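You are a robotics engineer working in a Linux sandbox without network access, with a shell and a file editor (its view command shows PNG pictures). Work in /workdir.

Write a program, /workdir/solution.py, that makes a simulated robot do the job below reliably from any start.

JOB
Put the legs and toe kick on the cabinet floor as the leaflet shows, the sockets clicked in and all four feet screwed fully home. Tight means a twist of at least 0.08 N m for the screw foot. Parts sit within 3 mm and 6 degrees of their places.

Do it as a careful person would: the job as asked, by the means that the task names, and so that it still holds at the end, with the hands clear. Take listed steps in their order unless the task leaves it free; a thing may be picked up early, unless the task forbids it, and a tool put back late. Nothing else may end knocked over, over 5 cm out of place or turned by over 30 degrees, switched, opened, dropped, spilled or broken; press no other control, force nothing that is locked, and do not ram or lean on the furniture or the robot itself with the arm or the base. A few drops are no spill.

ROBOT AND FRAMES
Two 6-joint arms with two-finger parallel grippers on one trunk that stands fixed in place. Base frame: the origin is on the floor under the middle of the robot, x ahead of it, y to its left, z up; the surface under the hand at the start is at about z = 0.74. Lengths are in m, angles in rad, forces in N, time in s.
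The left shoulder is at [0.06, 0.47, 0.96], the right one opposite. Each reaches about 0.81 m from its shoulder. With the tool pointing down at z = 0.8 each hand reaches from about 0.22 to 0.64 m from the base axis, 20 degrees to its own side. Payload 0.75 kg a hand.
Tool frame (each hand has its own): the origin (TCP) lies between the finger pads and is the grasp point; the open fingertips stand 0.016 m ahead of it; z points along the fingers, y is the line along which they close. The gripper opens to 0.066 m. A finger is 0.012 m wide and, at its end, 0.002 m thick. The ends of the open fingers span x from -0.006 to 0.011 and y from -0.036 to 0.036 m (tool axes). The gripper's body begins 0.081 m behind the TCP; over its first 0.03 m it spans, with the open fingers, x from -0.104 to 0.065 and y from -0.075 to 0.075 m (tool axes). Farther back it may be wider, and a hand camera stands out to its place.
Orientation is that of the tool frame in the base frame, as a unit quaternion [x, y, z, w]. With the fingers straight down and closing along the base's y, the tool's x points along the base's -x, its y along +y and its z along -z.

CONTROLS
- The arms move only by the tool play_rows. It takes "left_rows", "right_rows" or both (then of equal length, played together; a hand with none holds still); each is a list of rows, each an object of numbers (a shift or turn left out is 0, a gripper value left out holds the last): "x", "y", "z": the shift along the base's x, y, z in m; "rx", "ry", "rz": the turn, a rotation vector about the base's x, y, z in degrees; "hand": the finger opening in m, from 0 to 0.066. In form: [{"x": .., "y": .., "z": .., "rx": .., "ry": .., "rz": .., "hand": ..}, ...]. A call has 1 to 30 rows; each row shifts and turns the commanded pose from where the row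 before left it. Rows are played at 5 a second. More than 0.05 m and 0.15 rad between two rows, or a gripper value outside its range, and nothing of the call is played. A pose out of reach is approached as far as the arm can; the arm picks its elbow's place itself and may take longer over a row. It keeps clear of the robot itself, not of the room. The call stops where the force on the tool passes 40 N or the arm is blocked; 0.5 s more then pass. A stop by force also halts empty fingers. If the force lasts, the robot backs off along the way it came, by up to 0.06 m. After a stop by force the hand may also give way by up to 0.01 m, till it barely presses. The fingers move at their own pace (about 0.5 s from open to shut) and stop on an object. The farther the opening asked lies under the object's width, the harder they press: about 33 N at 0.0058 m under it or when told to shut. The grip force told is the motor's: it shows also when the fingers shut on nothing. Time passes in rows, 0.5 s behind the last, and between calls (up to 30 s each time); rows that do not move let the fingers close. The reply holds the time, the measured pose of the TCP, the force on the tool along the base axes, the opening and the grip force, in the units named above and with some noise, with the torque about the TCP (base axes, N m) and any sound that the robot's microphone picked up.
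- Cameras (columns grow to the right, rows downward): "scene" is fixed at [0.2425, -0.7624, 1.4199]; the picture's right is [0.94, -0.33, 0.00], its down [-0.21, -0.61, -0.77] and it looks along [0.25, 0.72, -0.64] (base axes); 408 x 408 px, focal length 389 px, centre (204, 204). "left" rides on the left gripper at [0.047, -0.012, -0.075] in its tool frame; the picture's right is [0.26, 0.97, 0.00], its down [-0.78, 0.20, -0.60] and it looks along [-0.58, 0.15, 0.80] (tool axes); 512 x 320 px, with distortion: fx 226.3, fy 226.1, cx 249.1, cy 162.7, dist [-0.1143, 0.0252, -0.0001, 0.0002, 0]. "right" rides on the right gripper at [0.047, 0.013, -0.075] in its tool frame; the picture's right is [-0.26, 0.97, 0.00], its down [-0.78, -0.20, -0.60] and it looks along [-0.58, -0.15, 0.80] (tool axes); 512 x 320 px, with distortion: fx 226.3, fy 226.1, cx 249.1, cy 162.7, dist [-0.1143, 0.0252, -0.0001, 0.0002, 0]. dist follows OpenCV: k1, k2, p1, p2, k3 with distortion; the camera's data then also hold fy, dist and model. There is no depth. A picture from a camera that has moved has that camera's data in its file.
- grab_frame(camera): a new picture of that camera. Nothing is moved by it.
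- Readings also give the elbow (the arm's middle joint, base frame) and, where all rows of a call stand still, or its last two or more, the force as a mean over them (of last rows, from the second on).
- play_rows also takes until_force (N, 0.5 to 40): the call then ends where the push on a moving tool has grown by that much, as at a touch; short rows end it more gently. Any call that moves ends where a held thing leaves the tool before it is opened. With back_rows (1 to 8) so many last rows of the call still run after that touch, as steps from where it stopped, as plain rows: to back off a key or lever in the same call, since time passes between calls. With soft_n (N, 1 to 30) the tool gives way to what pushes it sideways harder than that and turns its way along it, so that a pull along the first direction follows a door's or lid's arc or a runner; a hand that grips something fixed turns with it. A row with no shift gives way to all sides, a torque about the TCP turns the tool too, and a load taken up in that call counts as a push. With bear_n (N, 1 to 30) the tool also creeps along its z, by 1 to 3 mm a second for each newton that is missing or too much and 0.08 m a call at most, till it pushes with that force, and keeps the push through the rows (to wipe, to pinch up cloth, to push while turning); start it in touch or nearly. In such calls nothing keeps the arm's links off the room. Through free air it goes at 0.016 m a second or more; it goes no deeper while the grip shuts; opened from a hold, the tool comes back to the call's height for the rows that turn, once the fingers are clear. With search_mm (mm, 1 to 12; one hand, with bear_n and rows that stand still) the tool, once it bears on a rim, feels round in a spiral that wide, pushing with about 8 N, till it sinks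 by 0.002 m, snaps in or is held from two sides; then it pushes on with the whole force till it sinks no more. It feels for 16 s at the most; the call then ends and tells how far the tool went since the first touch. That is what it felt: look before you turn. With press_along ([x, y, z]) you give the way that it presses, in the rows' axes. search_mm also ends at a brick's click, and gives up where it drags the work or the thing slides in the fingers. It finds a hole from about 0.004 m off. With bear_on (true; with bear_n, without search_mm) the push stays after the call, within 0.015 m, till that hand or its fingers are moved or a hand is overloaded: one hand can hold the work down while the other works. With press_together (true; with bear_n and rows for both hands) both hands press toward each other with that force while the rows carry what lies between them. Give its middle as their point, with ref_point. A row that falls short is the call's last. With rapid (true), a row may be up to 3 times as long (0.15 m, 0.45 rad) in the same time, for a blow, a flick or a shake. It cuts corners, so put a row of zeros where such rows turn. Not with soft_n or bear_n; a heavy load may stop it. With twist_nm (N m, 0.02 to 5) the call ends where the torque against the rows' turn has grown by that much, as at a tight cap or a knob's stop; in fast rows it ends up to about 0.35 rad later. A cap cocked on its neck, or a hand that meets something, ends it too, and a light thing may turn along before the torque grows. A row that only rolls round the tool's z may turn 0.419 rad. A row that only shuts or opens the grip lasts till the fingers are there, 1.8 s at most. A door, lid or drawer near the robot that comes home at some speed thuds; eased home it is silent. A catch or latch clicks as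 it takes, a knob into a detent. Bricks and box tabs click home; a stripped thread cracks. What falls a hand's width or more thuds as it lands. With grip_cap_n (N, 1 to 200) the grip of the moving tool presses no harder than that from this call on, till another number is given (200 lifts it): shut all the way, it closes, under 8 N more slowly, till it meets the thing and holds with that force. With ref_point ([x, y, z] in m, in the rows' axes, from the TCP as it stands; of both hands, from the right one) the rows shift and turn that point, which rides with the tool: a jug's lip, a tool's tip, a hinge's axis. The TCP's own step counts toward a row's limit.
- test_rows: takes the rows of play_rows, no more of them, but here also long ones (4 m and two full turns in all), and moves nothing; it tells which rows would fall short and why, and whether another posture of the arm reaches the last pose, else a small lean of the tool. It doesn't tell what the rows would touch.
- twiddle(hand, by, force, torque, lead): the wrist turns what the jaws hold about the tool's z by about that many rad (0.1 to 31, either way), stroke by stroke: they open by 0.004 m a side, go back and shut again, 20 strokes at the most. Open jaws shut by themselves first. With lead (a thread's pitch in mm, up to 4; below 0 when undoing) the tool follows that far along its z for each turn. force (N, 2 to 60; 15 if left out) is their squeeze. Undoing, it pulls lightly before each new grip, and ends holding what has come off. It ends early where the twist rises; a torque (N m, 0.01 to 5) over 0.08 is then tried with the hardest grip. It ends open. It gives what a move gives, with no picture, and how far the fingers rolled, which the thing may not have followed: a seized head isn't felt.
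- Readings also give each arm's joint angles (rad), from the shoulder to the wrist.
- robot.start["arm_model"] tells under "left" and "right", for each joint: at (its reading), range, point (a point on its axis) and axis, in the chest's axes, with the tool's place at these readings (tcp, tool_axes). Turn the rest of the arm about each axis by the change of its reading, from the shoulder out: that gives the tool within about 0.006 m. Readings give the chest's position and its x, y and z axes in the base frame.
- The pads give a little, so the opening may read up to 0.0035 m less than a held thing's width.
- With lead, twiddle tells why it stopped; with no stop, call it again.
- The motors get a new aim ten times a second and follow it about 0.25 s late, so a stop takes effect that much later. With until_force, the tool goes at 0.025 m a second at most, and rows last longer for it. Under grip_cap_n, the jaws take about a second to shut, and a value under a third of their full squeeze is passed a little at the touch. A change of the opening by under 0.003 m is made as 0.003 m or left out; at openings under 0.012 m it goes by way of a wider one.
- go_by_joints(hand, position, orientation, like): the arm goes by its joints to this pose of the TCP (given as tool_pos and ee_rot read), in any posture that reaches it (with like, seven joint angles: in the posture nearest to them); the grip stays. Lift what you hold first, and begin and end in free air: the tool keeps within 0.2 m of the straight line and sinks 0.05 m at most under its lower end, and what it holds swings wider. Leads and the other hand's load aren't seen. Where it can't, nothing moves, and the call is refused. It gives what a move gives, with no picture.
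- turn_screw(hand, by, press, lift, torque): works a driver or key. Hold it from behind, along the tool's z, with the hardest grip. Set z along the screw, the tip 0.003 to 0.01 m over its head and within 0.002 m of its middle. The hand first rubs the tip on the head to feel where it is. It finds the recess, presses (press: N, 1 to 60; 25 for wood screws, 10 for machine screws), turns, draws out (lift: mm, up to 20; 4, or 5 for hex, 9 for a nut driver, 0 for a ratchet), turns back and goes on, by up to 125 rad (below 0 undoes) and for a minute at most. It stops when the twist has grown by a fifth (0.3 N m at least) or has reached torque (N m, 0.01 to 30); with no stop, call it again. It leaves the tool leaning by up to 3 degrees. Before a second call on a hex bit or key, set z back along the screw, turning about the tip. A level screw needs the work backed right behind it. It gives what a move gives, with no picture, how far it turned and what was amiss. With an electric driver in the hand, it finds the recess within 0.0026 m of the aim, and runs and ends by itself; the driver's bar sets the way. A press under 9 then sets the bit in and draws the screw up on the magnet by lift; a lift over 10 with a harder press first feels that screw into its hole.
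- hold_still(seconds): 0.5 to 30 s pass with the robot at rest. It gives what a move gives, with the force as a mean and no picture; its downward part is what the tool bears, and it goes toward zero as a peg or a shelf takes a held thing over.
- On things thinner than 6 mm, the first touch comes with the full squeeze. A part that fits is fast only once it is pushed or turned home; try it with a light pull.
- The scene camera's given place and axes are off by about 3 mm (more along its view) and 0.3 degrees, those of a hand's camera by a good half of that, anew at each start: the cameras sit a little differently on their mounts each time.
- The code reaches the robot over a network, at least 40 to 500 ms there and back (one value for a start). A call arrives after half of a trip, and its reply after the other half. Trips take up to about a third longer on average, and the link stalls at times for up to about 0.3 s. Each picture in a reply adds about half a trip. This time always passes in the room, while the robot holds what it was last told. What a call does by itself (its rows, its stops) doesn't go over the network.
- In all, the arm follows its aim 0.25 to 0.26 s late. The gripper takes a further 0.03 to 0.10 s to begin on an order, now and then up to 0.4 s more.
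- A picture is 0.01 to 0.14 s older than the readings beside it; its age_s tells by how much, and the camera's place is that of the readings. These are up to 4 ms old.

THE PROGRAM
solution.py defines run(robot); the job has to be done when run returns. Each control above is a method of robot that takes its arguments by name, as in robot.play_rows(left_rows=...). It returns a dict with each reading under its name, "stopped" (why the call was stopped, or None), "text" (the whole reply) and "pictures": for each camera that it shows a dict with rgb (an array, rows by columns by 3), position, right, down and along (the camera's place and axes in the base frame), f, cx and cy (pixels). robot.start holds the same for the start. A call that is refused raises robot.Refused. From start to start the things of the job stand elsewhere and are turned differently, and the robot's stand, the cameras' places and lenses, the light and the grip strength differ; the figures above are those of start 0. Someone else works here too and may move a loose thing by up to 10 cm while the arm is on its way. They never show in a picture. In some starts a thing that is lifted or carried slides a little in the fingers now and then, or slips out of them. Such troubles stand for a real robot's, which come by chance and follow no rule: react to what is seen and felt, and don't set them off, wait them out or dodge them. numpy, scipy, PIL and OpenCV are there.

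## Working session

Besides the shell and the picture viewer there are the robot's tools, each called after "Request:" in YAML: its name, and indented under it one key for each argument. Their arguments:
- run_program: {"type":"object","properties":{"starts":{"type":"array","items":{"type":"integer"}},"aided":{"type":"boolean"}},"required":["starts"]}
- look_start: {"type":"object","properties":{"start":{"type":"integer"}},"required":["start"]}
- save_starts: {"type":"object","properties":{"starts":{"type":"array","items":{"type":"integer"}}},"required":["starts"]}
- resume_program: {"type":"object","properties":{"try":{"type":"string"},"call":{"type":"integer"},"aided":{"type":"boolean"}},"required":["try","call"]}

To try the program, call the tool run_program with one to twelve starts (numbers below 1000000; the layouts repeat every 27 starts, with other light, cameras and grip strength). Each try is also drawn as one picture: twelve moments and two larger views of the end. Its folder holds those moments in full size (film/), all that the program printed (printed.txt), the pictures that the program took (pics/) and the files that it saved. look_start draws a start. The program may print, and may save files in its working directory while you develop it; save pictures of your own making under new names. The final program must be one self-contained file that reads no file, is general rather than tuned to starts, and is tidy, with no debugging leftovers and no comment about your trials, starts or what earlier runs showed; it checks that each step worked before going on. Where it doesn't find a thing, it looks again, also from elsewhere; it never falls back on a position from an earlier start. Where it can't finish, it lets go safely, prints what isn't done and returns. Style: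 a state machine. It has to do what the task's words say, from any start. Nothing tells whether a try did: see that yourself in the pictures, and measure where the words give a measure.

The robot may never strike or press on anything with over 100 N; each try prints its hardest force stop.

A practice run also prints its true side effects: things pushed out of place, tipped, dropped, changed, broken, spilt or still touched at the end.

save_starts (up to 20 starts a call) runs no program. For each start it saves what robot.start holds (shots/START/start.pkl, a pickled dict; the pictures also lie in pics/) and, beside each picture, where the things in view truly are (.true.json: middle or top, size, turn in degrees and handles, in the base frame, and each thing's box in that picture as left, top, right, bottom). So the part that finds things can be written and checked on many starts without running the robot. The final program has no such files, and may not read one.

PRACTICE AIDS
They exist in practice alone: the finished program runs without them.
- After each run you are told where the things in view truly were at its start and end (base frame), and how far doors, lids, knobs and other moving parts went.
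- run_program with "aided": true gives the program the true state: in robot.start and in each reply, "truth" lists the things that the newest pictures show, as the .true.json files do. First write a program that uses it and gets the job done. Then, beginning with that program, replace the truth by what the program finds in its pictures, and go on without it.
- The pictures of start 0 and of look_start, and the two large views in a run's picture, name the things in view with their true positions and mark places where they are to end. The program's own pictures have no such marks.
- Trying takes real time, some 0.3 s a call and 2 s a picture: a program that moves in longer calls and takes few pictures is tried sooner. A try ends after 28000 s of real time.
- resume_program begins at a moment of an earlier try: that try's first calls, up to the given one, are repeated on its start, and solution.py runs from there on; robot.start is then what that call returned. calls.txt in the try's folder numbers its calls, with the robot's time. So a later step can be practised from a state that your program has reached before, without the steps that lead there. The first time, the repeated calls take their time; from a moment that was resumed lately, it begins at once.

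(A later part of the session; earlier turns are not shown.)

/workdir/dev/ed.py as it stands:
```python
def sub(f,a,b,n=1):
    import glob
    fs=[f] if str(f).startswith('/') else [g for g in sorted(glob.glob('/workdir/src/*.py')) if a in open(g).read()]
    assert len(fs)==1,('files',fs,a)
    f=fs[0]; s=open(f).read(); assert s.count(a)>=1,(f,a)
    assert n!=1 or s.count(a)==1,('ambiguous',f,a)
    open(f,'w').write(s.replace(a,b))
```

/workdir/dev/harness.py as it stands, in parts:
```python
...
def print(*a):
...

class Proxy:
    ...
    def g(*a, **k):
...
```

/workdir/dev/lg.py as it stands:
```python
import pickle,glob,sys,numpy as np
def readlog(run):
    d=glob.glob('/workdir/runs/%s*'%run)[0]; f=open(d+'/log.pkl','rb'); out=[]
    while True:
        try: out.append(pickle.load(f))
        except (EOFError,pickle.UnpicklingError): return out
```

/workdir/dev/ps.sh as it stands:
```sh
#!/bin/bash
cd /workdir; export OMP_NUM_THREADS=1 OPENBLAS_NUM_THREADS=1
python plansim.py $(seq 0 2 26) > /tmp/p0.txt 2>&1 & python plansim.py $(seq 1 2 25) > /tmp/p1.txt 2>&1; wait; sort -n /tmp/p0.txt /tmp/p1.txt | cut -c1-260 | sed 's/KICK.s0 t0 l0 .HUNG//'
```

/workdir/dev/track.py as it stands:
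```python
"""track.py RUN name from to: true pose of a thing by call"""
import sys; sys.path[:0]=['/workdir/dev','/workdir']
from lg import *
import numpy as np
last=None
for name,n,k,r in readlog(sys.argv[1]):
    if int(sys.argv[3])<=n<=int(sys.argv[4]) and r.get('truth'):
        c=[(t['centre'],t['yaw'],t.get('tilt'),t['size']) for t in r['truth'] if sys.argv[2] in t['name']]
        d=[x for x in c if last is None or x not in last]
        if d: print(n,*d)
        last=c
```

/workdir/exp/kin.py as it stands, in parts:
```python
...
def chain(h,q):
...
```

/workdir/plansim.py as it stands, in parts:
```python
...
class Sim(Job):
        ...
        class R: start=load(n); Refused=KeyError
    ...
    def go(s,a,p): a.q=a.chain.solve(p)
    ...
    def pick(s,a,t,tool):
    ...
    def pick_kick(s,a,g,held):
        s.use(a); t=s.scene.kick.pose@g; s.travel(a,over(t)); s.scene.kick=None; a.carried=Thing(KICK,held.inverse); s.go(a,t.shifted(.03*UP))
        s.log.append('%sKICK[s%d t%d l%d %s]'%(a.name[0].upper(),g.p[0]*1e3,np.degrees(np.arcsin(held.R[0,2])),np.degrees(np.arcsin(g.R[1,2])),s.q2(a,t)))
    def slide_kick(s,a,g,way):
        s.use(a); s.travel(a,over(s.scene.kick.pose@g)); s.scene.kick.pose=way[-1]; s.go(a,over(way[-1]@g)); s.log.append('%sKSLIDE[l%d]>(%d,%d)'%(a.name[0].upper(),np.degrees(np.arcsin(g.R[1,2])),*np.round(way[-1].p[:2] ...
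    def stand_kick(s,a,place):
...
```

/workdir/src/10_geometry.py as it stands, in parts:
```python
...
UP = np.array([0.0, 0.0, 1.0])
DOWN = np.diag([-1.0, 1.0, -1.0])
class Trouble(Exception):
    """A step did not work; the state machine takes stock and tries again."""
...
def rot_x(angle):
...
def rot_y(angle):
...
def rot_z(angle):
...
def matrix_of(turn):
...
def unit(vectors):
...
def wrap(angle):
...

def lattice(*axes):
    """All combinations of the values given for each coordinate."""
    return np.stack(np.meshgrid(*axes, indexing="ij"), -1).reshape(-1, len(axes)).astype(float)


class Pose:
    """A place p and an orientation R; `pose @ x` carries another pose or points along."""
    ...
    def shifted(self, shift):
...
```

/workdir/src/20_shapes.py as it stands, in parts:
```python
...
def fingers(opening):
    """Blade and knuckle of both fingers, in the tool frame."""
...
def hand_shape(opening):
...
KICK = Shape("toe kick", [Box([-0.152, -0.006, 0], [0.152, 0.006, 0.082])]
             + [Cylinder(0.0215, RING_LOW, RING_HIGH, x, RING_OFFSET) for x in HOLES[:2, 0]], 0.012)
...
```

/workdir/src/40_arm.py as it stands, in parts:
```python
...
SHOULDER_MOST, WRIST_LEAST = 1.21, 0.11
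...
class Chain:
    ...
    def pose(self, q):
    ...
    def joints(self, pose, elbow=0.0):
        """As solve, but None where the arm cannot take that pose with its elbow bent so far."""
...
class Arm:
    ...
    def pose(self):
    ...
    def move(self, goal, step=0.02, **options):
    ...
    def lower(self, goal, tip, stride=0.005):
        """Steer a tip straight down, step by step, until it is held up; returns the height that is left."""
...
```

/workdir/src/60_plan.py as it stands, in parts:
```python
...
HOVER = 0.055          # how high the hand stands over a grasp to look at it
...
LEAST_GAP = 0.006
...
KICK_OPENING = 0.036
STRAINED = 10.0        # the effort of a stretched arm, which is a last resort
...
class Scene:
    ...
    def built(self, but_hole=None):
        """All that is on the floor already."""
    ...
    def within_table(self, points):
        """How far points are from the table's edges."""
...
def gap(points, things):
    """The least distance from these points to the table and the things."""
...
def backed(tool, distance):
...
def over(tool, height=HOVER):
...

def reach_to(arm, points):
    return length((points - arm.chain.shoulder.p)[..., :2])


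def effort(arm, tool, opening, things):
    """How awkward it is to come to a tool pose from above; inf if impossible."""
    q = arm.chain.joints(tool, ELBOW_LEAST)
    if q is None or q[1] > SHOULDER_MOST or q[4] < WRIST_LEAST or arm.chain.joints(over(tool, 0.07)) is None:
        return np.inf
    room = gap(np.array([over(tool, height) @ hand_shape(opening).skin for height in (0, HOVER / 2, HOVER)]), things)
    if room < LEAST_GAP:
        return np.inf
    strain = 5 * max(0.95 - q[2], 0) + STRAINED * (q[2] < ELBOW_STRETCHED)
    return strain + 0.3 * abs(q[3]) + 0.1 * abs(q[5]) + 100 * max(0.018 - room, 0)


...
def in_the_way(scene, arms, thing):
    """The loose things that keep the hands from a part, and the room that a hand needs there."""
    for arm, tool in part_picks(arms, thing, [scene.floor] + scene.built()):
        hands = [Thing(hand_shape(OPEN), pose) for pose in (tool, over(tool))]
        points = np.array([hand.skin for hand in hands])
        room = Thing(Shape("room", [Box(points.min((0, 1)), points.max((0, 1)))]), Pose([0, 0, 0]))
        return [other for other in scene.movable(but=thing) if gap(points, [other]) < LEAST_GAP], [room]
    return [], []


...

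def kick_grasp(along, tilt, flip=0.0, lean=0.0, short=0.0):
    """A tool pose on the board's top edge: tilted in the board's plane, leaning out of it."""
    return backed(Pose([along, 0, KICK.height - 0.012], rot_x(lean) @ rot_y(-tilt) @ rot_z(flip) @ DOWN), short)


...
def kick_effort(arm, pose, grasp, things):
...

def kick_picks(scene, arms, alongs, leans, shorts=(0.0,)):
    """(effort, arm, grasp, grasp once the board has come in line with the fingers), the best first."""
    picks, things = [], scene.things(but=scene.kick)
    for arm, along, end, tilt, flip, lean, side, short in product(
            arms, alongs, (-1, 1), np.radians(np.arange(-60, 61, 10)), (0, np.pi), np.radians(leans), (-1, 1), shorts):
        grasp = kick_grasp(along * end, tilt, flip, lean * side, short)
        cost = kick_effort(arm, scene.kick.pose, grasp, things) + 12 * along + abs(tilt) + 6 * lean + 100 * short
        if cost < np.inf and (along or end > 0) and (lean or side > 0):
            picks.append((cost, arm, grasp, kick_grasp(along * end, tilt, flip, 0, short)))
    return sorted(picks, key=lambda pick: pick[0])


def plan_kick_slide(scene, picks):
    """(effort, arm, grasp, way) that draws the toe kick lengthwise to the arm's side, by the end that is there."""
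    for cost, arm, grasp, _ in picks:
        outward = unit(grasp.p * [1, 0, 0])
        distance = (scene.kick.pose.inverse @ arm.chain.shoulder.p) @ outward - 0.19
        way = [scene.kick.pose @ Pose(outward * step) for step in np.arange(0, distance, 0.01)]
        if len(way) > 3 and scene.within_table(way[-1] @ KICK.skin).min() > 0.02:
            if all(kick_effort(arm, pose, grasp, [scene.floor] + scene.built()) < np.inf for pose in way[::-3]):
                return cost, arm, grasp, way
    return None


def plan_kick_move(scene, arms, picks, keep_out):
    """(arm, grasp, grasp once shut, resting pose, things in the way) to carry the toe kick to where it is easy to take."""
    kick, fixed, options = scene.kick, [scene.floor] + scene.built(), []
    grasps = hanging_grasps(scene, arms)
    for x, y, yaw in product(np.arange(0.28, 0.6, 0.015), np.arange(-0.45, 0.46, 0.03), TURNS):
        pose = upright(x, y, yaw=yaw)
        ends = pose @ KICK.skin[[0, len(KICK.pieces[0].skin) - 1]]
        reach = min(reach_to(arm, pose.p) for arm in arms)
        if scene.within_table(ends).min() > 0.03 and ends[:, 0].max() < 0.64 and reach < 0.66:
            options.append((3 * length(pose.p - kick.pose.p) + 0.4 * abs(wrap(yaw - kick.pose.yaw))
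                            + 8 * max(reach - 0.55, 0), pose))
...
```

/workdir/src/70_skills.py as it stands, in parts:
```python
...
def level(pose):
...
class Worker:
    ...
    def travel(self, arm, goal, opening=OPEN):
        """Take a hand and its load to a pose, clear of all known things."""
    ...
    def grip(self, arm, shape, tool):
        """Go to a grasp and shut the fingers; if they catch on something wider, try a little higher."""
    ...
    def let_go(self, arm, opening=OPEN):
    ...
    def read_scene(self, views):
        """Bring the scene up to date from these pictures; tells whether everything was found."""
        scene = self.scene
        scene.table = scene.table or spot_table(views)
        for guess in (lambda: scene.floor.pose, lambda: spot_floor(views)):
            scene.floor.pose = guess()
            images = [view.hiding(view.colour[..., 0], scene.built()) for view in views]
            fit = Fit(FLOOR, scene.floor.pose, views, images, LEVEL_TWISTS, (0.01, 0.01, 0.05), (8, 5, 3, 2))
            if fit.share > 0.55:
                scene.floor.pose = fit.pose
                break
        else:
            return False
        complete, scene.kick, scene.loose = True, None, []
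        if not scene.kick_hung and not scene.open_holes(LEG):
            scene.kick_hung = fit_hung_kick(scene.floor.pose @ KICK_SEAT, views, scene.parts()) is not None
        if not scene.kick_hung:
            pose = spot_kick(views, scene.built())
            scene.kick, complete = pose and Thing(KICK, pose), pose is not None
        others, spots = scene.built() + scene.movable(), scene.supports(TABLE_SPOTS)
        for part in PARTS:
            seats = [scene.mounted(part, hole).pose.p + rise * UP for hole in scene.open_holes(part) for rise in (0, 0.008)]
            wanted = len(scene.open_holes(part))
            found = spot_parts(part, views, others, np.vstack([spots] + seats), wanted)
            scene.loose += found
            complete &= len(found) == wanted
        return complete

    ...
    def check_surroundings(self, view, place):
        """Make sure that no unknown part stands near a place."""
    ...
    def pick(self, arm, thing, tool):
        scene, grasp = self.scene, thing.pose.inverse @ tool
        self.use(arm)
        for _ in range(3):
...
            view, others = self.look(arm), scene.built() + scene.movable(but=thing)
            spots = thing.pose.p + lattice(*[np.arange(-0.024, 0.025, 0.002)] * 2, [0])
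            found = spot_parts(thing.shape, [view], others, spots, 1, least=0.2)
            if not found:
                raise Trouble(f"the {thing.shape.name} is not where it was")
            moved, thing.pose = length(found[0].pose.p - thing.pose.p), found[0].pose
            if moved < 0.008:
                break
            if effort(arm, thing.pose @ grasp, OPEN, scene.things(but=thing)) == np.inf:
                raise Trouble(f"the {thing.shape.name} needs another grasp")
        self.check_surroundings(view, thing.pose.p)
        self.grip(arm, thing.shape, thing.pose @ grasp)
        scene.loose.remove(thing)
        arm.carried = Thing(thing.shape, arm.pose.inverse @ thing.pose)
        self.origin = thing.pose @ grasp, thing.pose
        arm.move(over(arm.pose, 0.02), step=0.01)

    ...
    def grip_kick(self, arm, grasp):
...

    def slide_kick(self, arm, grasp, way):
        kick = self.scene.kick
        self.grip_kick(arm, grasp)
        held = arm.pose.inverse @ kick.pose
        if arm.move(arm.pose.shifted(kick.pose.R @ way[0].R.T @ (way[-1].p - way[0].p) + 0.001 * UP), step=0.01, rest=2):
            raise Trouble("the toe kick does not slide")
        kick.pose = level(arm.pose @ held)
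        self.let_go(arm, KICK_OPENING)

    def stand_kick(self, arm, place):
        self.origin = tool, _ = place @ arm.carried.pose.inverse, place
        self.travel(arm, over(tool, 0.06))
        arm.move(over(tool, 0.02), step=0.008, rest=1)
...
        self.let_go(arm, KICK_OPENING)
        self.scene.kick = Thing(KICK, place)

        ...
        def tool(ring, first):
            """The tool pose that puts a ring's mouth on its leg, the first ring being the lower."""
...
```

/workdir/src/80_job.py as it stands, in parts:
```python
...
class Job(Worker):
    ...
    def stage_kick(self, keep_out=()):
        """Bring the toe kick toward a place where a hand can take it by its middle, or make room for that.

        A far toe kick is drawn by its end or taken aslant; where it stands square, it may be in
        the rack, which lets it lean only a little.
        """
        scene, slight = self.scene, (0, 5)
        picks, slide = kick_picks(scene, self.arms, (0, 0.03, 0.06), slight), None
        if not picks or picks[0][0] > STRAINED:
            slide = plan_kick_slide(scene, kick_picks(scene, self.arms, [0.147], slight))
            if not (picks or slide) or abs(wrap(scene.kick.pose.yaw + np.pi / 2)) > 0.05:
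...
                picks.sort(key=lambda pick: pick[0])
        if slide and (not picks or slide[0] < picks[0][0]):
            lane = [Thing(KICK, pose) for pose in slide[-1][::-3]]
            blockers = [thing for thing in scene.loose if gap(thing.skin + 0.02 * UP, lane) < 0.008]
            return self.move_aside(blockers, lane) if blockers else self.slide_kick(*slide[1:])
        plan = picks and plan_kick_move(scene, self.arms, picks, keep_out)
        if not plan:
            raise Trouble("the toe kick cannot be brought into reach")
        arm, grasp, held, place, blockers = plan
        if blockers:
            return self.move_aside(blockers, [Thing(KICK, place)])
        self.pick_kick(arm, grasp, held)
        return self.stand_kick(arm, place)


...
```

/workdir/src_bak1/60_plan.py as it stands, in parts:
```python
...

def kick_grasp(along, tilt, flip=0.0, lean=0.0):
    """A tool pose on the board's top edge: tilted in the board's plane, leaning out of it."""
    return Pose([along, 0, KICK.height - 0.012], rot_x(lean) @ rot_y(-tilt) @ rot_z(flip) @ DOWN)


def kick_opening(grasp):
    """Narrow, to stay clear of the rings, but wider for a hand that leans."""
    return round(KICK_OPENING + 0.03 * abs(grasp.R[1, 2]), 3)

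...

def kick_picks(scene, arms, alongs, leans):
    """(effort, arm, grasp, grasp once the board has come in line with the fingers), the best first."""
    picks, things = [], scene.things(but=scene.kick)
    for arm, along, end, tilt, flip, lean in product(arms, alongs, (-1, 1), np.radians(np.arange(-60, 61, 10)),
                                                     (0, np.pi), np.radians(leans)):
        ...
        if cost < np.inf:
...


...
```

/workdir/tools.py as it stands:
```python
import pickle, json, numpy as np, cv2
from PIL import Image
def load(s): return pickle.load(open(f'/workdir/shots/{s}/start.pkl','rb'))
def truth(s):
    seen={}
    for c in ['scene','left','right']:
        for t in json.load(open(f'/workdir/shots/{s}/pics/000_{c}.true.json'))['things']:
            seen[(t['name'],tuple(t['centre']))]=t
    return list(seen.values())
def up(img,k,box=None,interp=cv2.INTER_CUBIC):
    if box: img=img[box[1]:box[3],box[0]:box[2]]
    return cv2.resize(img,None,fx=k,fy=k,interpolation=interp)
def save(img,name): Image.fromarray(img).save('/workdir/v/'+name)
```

Request:
run_program:
  starts: [26,24]
  aided: true

```text
start 26: the program ran to its end; ended at 1850 s after 646 calls; force stops 0; side effects: none; picture: runs/038_start26/film.png
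truly, at the start (base frame, m): cabinet floor middle [0.406, -0.077, 0.749], turned -92.0 degrees; cabinet leg middle [0.312, 0.144, 0.782], turned 88.0 degrees; cabinet leg middle [0.371, 0.175, 0.782], turned 11.0 degrees; cabinet leg middle [0.613, -0.278, 0.782], turned -2.0 degrees; cabinet leg middle [0.535, -0.371, 0.782], turned 112.0 degrees; toe kick middle [0.639, 0.01, 0.781], turned 87.0 degrees; leg socket middle [0.464, 0.178, 0.76], turned 96.0 degrees; leg socket middle [0.372, 0.297, 0.76], turned -151.0 degrees; leg socket middle [0.724, 0.242, 0.76], turned 17.0 degrees; leg socket middle [0.536, 0.298, 0.76], turned 68.0 degrees; screw foot middle [0.398, -0.535, 0.757], turned 13.0 degrees; screw foot middle [0.407, -0.399, 0.757], turned -15.0 degrees; screw foot middle [0.486, -0.3, 0.757], turned -72.0 degrees; screw foot middle [0.345, -0.29, 0.757], turned -146.0 degrees
truly, at the end (base frame, m): cabinet floor middle [0.335, -0.055, 0.749], turned -83.0 degrees; cabinet leg middle [0.273, 0.048, 0.806], turned 32.0 degrees; cabinet leg middle [0.402, 0.064, 0.806], turned -55.0 degrees; cabinet leg middle [0.299, -0.17, 0.806], turned 47.0 degrees; cabinet leg middle [0.428, -0.155, 0.806], turned -128.0 degrees; toe kick middle [0.677, 0.002, 0.763], turned 63.0 degrees; leg socket middle [0.273, 0.049, 0.768], turned 87.0 degrees; leg socket middle [0.298, -0.17, 0.768], turned -177.0 degrees; leg socket middle [0.402, 0.064, 0.768], turned 31.0 degrees; leg socket middle [0.428, -0.155, 0.768], turned 97.0 degrees; screw foot middle [0.398, -0.535, 0.757], turned 13.0 degrees; screw foot middle [0.407, -0.399, 0.757], turned -15.0 degrees; screw foot middle [0.486, -0.3, 0.757], turned -72.0 degrees; screw foot middle [0.345, -0.29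, 0.757], turned -146.0 degrees
SOCKETS: the socket is not where it was
KICK: the left hand missed the toe kick
KICK: the toe kick is not found
KICK: the toe kick is not found
KICK: the toe kick is not found
KICK: the toe kick is not found
troubles 6 calls 646

start 24: the program ran to its end; ended at 1304 s after 522 calls; force stops 0; side effects: none; picture: runs/038_start24/film.png
truly, at the start (base frame, m): cabinet floor middle [0.413, -0.007, 0.749], turned -86.0 degrees; cabinet leg middle [0.529, 0.286, 0.782], turned 62.0 degrees; cabinet leg middle [0.688, 0.039, 0.782], turned -141.0 degrees; cabinet leg middle [0.489, -0.337, 0.782], turned 41.0 degrees; cabinet leg middle [0.585, -0.349, 0.782], turned 115.0 degrees; toe kick middle [0.621, -0.03, 0.781], turned -90.0 degrees; leg socket middle [0.548, 0.367, 0.76], turned -142.0 degrees; leg socket middle [0.357, 0.217, 0.76], turned -57.0 degrees; leg socket middle [0.374, 0.418, 0.76], turned 45.0 degrees; leg socket middle [0.322, 0.326, 0.76], turned -83.0 degrees; screw foot middle [0.337, -0.359, 0.757], turned 91.0 degrees; screw foot middle [0.559, -0.229, 0.757], turned 16.0 degrees; screw foot middle [0.463, -0.446, 0.757], turned 96.0 degrees; screw foot middle [0.426, -0.23, 0.757], turned 107.0 degrees
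truly, at the end (base frame, m): cabinet floor middle [0.368, 0.001, 0.749], turned -84.0 degrees; cabinet leg middle [0.436, 0.119, 0.806], turned -35.0 degrees; cabinet leg middle [0.688, 0.039, 0.782], turned -141.0 degrees; cabinet leg middle [0.459, -0.1, 0.806], turned 157.0 degrees; cabinet leg middle [0.33, -0.114, 0.806], turned 170.0 degrees; toe kick middle [0.623, -0.279, 0.781], turned -89.0 degrees; leg socket middle [0.436, 0.119, 0.768], turned 171.0 degrees; leg socket middle [0.307, 0.105, 0.768], turned -79.0 degrees; leg socket middle [0.33, -0.114, 0.768], turned -108.0 degrees; screw foot middle [0.337, -0.359, 0.757], turned 91.0 degrees; screw foot middle [0.505, -0.249, 0.757], turned 18.0 degrees; screw foot middle [0.463, -0.446, 0.757], turned 96.0 degrees; screw foot middle [0.426, -0.23, 0.757], turned 107.0 degrees; leaflet middle [0.825, -0.053, 0.873], turned -91.0 degrees
LEGS: the leg is not where it was
LEGS: the leg is not where it was
LEGS: the leg is not where it was
LEGS: the leg is not where it was
LEGS: the leg is not where it was
LEGS: the leg is not where it was
troubles 6 calls 522
```

```bash
cd /workdir; grep -B19 "missed the toe" runs/038_start26/log.txt | cut -c1-140; python dev/track.py 038_start26 "toe kick" 380 520 | head; grep -m1 -B7 "leg is not where" runs/038_start24/log.txt | cut -c1-140
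```

```text
  #384 t939 r 4  p [ 297.4 -170.5  834.8] F [-4.3 -4.2 -3.2] M [ 32. -13. -10.] o30.7 
  #385 t941 r 4  p [ 298.  -170.3  835.2] F [-3.  -3.5 -3.4] M [ 26. -12.  -5.] o65.5 
  #386 t943 r 5  p [ 296.  -172.5  886.6] F [-0.9 -1.  -9.6] M [ 30. -26.   2.] o65.5 
  > check_seated R leg 1 #386
    =fit_floor#387 <[339.  -58.5 740.1] y-83.7 l0.1> share 1.00 n 142
    =fit_part#387 <[ 301.3 -173.7  761.9] y-83.7 l0.1> share 0.56 n 75
    = <[ 301.4 -173.3  763.1] y-83.7 l0.1>
STEP KICK call 387 t943 cpu16
> pick_kick L <[47.1  4.4 73.5] y-16.0 l54.7> <[47.1  0.  75.6] y-0.0 l20.0> #387
  #388 t956 r 22  p [ 298.7 -413.7 1024.4] F [9.7 3.  2. ] M [ -2. -10.  -1.] o65.5 
  #389 t962 l 29  p [530.  148.1 979.5] F [-13.2   9.8  -2.7] M [14. 26.  1.] o66.1 
  #391 t969 l 26  p [667.2  61.2 860.9] F [-19.4  17.4   4.7] M [13. 31. 11.] o58.0 
  > approach L <[667.7  48.6 813.5] y71.1 l54.7> #392
    #393 t971 l 4  p [670.2  62.3 819.3] F [-18.2  16.1   7.9] M [23. 32. 17.] o58.0 
    #394 t973 l 5  p [669.4  61.  807.6] F [-18.1  14.2   7.5] M [32. 27. 17.] o58.0 
      #395 t974 l 3  p [671.5  63.9 807.3] F [-20.4  16.9   6.3] M [-20. -30. -16.] o58.0 
      #396 t976 l 3  p [670.1  61.9 807.3] F [-18.5  18.    6.6] M [-34. -20. -10.] o58.0 
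    =settle#396 0.6
  #397 t978 l 4  p [670.6  60.4 810.7] F [-7.1  6.3  4.4] M [-18. -29. -21.] o0.0 
PRINT KICK: the left hand missed the toe kick
380 ([0.639, 0.01, 0.781], 87.0, 0, [0.304, 0.064, 0.082])
397 ([0.677, 0.002, 0.763], 63.0, 34, [0.304, 0.064, 0.082])
  #327 t691 r 5  p [ 594.1 -421.4  861. ] F [-2.9  2.4 -8.1] M [ -3. -30. -30.] o35.5 
STEP LEGS call 327 t691 cpu14
> pick L leg@<[695.   38.7 738.8] y0.0 l0.0> <[687.5  43.8 820.1] y145.8 l65.0> #327
  #328 t698 r 30  p [ 294.  -426.5 1022.6] F [12.1  2.4  5.1] M [ 4. 25. -4.] o66.0 
  #329 t700 r 4  p [ 293.6 -426.  1022.6] F [10.5  1.1  0.9] M [ 15. -17.   0.] o66.0 
  #330 t706 l 30  p [675.1  60.8 878.9] F [-22.1  17.7   5.5] M [19. 36.  2.] o65.7 
  #331 t712 l 28  p [683.8  40.  869.9] F [ 4.  -2.3  4.6] M [18. 43.  7.] o65.7 
PRINT LEGS: the leg is not where it was
```

```bash
cd /workdir; python dev/pics.py 038_start26 392,410; cp v/a.png v/b.png; python dev/pics.py 038_start24 332,332; python - <<'EOF'
import cv2,numpy as np
a,b=cv2.imread('/workdir/v/b.png'),cv2.imread('/workdir/v/a.png'); f=cv2.imread('/workdir/runs/038_start26/film.png'); print(f.shape)
cv2.imwrite('/workdir/v/a.png',np.vstack([a,b]))
EOF
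ls runs/038_start26/film | head -20
```

```text
(1000, 1280, 3)
00_0s.png
01_57s.png
02_101s.png
03_183s.png
04_300s.png
05_416s.png
06_649s.png
07_846s.png
08_1048s.png
09_1304s.png
10_1529s.png
11_1850s.png
```

View /workdir/v/a.png

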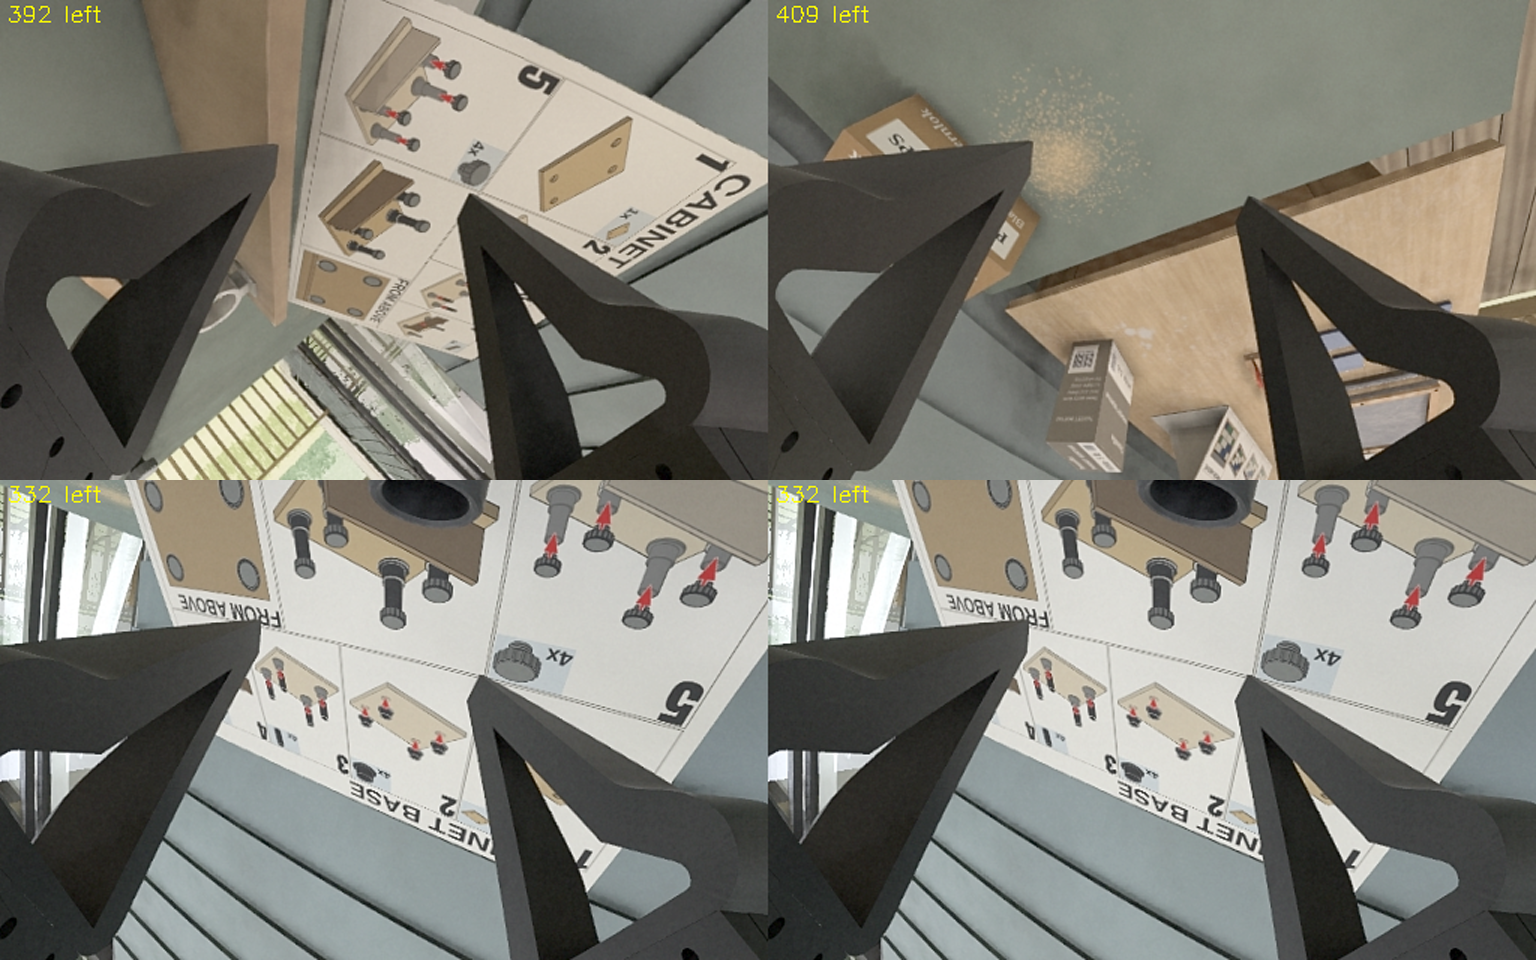

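```bash
cd /workdir; cat > /tmp/e.py <<'EOF'
exec(open('/workdir/dev/ed.py').read())
sub(0,'''def reach_to(arm, points):''','''def lookout(tool):
    """Where the hand stands back from a grasp, so that its camera sees the spot past the fingers."""
    excess = max(np.pi - tool.lean - np.radians(50), 0)
    return backed(Pose(tool.p, matrix_of(excess * unit(np.cross(UP, tool.R[:, 2]))) @ tool.R), HOVER + 0.06 * excess)


def reach_to(arm, points):''')
sub(0,'''    if q is None or q[1] > SHOULDER_MOST or q[4] < WRIST_LEAST or arm.chain.joints(over(tool, 0.07)) is None:
        return np.inf
    room = gap(np.array([over(tool, height) @ hand_shape(opening).skin for height in (0, HOVER / 2, HOVER)]), things)
''','''    if q is None or q[1] > SHOULDER_MOST or q[4] < WRIST_LEAST:
        return np.inf
    poses = [tool, over(tool, HOVER / 2), over(tool, 0.07), lookout(tool)]
    if any(arm.chain.joints(pose) is None for pose in poses[2:]):
        return np.inf
    room = gap(np.array([pose @ hand_shape(opening).skin for pose in poses]), things)
''')
sub(0,"(tool, over(tool))]","(tool, over(tool), lookout(tool))]")
sub(0,"            self.travel(arm, over(thing.pose @ grasp))\n","            self.travel(arm, lookout(thing.pose @ grasp))\n")
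sub(0,'''        self.check_surroundings(view, thing.pose.p)
        self.grip(''','''        self.check_surroundings(view, thing.pose.p)
        if grasp.R[2, 2] > -0.95:
            self.travel(arm, over(thing.pose @ grasp, 0.03))
        self.grip(''')
sub(0,'''def kick_grasp(along, tilt, flip=0.0, lean=0.0, short=0.0):
    """A tool pose on the board's top edge: tilted in the board's plane, leaning out of it."""
    return backed(Pose([along, 0, KICK.height - 0.012], rot_x(lean) @ rot_y(-tilt) @ rot_z(flip) @ DOWN), short)
''','''def kick_grasp(along, tilt, flip=0.0, lean=0.0):
    """A tool pose on the board's top edge: tilted in the board's plane, leaning out of it.

    A leaning hand goes deeper, since the edge comes down as the board turns in line with the fingers.
    """
    height = (KICK.height - 0.012) * (1 + np.cos(lean)) / 2
    return Pose([along, 0, height], rot_x(lean) @ rot_y(-tilt) @ rot_z(flip) @ DOWN)
''')
sub(0,'''def kick_picks(scene, arms, alongs, leans, shorts=(0.0,)):''','''def kick_picks(scene, arms, alongs, leans):''')
sub(0,'''    for arm, along, end, tilt, flip, lean, side, short in product(
            arms, alongs, (-1, 1), np.radians(np.arange(-60, 61, 10)), (0, np.pi), np.radians(leans), (-1, 1), shorts):
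        grasp = kick_grasp(along * end, tilt, flip, lean * side, short)
        cost = kick_effort(arm, scene.kick.pose, grasp, things) + 12 * along + abs(tilt) + 6 * lean + 100 * short
        if cost < np.inf and (along or end > 0) and (lean or side > 0):
            picks.append((cost, arm, grasp, kick_grasp(along * end, tilt, flip, 0, short)))
''','''    for arm, along, tilt, flip, lean in product(arms, both_ways(alongs), np.radians(np.arange(-60, 61, 10)),
                                                (0, np.pi), np.radians(both_ways(leans))):
        grasp = kick_grasp(along, tilt, flip, lean)
        cost = kick_effort(arm, scene.kick.pose, grasp, things) + 12 * abs(along) + abs(tilt) + 12 * lean ** 2
        if cost < np.inf:
            picks.append((cost, arm, grasp, kick_grasp(along, tilt, flip) if abs(lean) > 0.1 else grasp))
''')
sub(0,'''def lattice(*axes):''','''def both_ways(values):
    return np.union1d(values, np.negative(values))


def lattice(*axes):''')
s=open('/workdir/src/60_plan.py').read()
a=s.index('def plan_kick_slide'); b=s.index('def plan_kick_move')
s=s[:a]+'''def plan_kick_slide(scene, picks):
    """(effort, arm, grasp, grasp once shut, way) that draws the toe kick lengthwise, by its end, to an arm's side.

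    The way's last pose lies so much nearer that the hand can stand the board upright there.
    """
    fixed = [scene.floor] + scene.built()
    for cost, arm, grasp, held in picks:
        outward, shoulder = unit(grasp.p * [1, 0, 0]), scene.kick.pose.inverse @ arm.chain.shoulder.p
        way = [scene.kick.pose @ Pose(outward * step) for step in np.arange(0, shoulder @ outward - 0.19, 0.01)]
        if len(way) < 4 or any(kick_effort(arm, pose, grasp, fixed) == np.inf for pose in way[::-3]):
            continue
        for nearer in np.arange(0, 0.1, 0.01):
            rest = way[-1] @ Pose([0, np.sign(shoulder[1]) * nearer, 0])
            if nearer and gap(over(rest, 0.02) @ KICK.skin, fixed + [scene.rack]) < LEAST_GAP:
                break
            if scene.within_table(rest @ KICK.skin).min() > 0.02 and (
                    held is grasp or kick_effort(arm, rest, held, fixed) < STRAINED):
                return cost + 1, arm, grasp, held, way + [rest]
    return None


'''+s[b:]
open('/workdir/src/60_plan.py','w').write(s)
sub(0,'''        scene, slight = self.scene, (0, 5)
        picks, slide = kick_picks(scene, self.arms, (0, 0.03, 0.06), slight), None
        if not picks or picks[0][0] > STRAINED:
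            slide = plan_kick_slide(scene, kick_picks(scene, self.arms, [0.147], slight))
            if not (picks or slide) or abs(wrap(scene.kick.pose.yaw + np.pi / 2)) > 0.05:
                picks += kick_picks(scene, self.arms, (0, 0.025, 0.045, 0.06), (16, 24, 32, 40, 46, 52), (0, 0.006))
                picks.sort(key=lambda pick: pick[0])
''','''        scene = self.scene
        square = abs(wrap(scene.kick.pose.yaw + np.pi / 2)) < 0.05
        for leans in ((0, 5), (0, 5, 12, 18, 25, 32, 40)):
            picks = kick_picks(scene, self.arms, (0, 0.025, 0.045, 0.06), leans)
            slide = plan_kick_slide(scene, kick_picks(scene, self.arms, [0.147], leans))
            if (picks or slide) if square else (picks and picks[0][0] < STRAINED):
                break
''')
sub(0,'''    def slide_kick(self, arm, grasp, way):
        kick = self.scene.kick
        self.grip_kick(arm, grasp)
        held = arm.pose.inverse @ kick.pose
        if arm.move(arm.pose.shifted(kick.pose.R @ way[0].R.T @ (way[-1].p - way[0].p) + 0.001 * UP), step=0.01, rest=2):
            raise Trouble("the toe kick does not slide")
        kick.pose = level(arm.pose @ held)
        self.let_go(arm, KICK_OPENING)
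''','''    def slide_kick(self, arm, grasp, held, way):
        kick = self.scene.kick
        self.grip_kick(arm, grasp)
        slid, rest = (kick.pose @ way[0].inverse @ pose for pose in way[-2:])
        stopped = arm.move(over(arm.pose.shifted(slid.p - kick.pose.p), 0.001), step=0.01, rest=2)
        if held is not grasp:
            arm.move(over(rest @ held, 0.004), step=0.005, rest=1)
            arm.lower(over(rest @ held, -0.008), np.zeros(3))
        kick.pose = level(arm.pose @ held.inverse)
        self.let_go(arm, KICK_OPENING)
        if stopped:
            raise Trouble("the toe kick does not slide")
''')
sub(0,"arm.lower(over(tool, -0.004), arm.carried.pose.p)","arm.lower(over(tool, -0.01), arm.carried.pose.p)")
P='/workdir/plansim.py'
sub(P,"def slide_kick(s,a,g,way):","def slide_kick(s,a,g,held,way):")
sub(P,"s.go(a,over(way[-1]@g)); s.log.append('%sKSLIDE[l%d]>(%d,%d)'%(a.name[0].upper(),np.degrees(np.arcsin(g.R[1,2]))","s.go(a,over(way[-1]@held)); s.log.append('%sKSLIDE[l%d]>(%d,%d)'%(a.name[0].upper(),round(np.degrees(np.arcsin(g.R[2,1])))")
sub(P,"np.degrees(np.arcsin(g.R[1,2])),s.q2","round(np.degrees(np.arcsin(g.R[2,1]))),s.q2")
EOF
python /tmp/e.py; dev/ps.sh | grep "!K\|FAIL\|l-\?[1-5][0-9] \|rror\|:\|SLIDE"
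```

```text
0 7s 20 ops RKSLIDE[l-25]>(63,-29) RKICK[s0 t20 l-5 ]>(58,-30,90) RKICK[s0 t-10 l0 ]HUNG
2 6s 23 ops LFLOOR(38,0,-90) RKSLIDE[l5]>(64,-27) RKICK[s25 t-29 l5 ]>(57,-36,-90) R
4 8s 22 ops LFLOOR(36,-4,-79) RKICK[s-25 t29 l40 ]>(55,-21,90) R
8 7s 21 ops RFLOOR(39,2,-95) LKICK[s25 t-29 l-32 ]>(55,30,90) L
10 6s 22 ops RFLOOR(38,0,-90) LKSLIDE[l-5]>(64,27) q0.72!K LKICK[s-25 t29 l-5 ]>(52,27,-90) L
15 6s 22 ops RFLOOR(39,-2,-85) RKSLIDE[l5]>(64,-27) q0.75!K RKICK[s25 t-29 l5 ]>(60,-39,-105) R
17 7s 21 ops LFLOOR(38,0,-90) RKICK[s60 t-20 l40 ]>(45,-33,-75) R
18 8s 20 ops LFLOOR(36,-3,-85) LKICK[s0 t10 l18 ]>(55,21,-105) L
21 6s 18 ops RKICK[s-25 t29 l32 ]>(58,-33,90) R
24 7s 20 ops LFLOOR(36,0,-90) RKICK[s45 t-50 l5 ]>(60,-36,-105) Ll59 q0.75!K>(30,3) R
26 5s 21 ops LFLOOR(35,-5,-80) RKSLIDE[l-25]>(64,-30) RKICK[s0 t29 l0 ]HUNG
```

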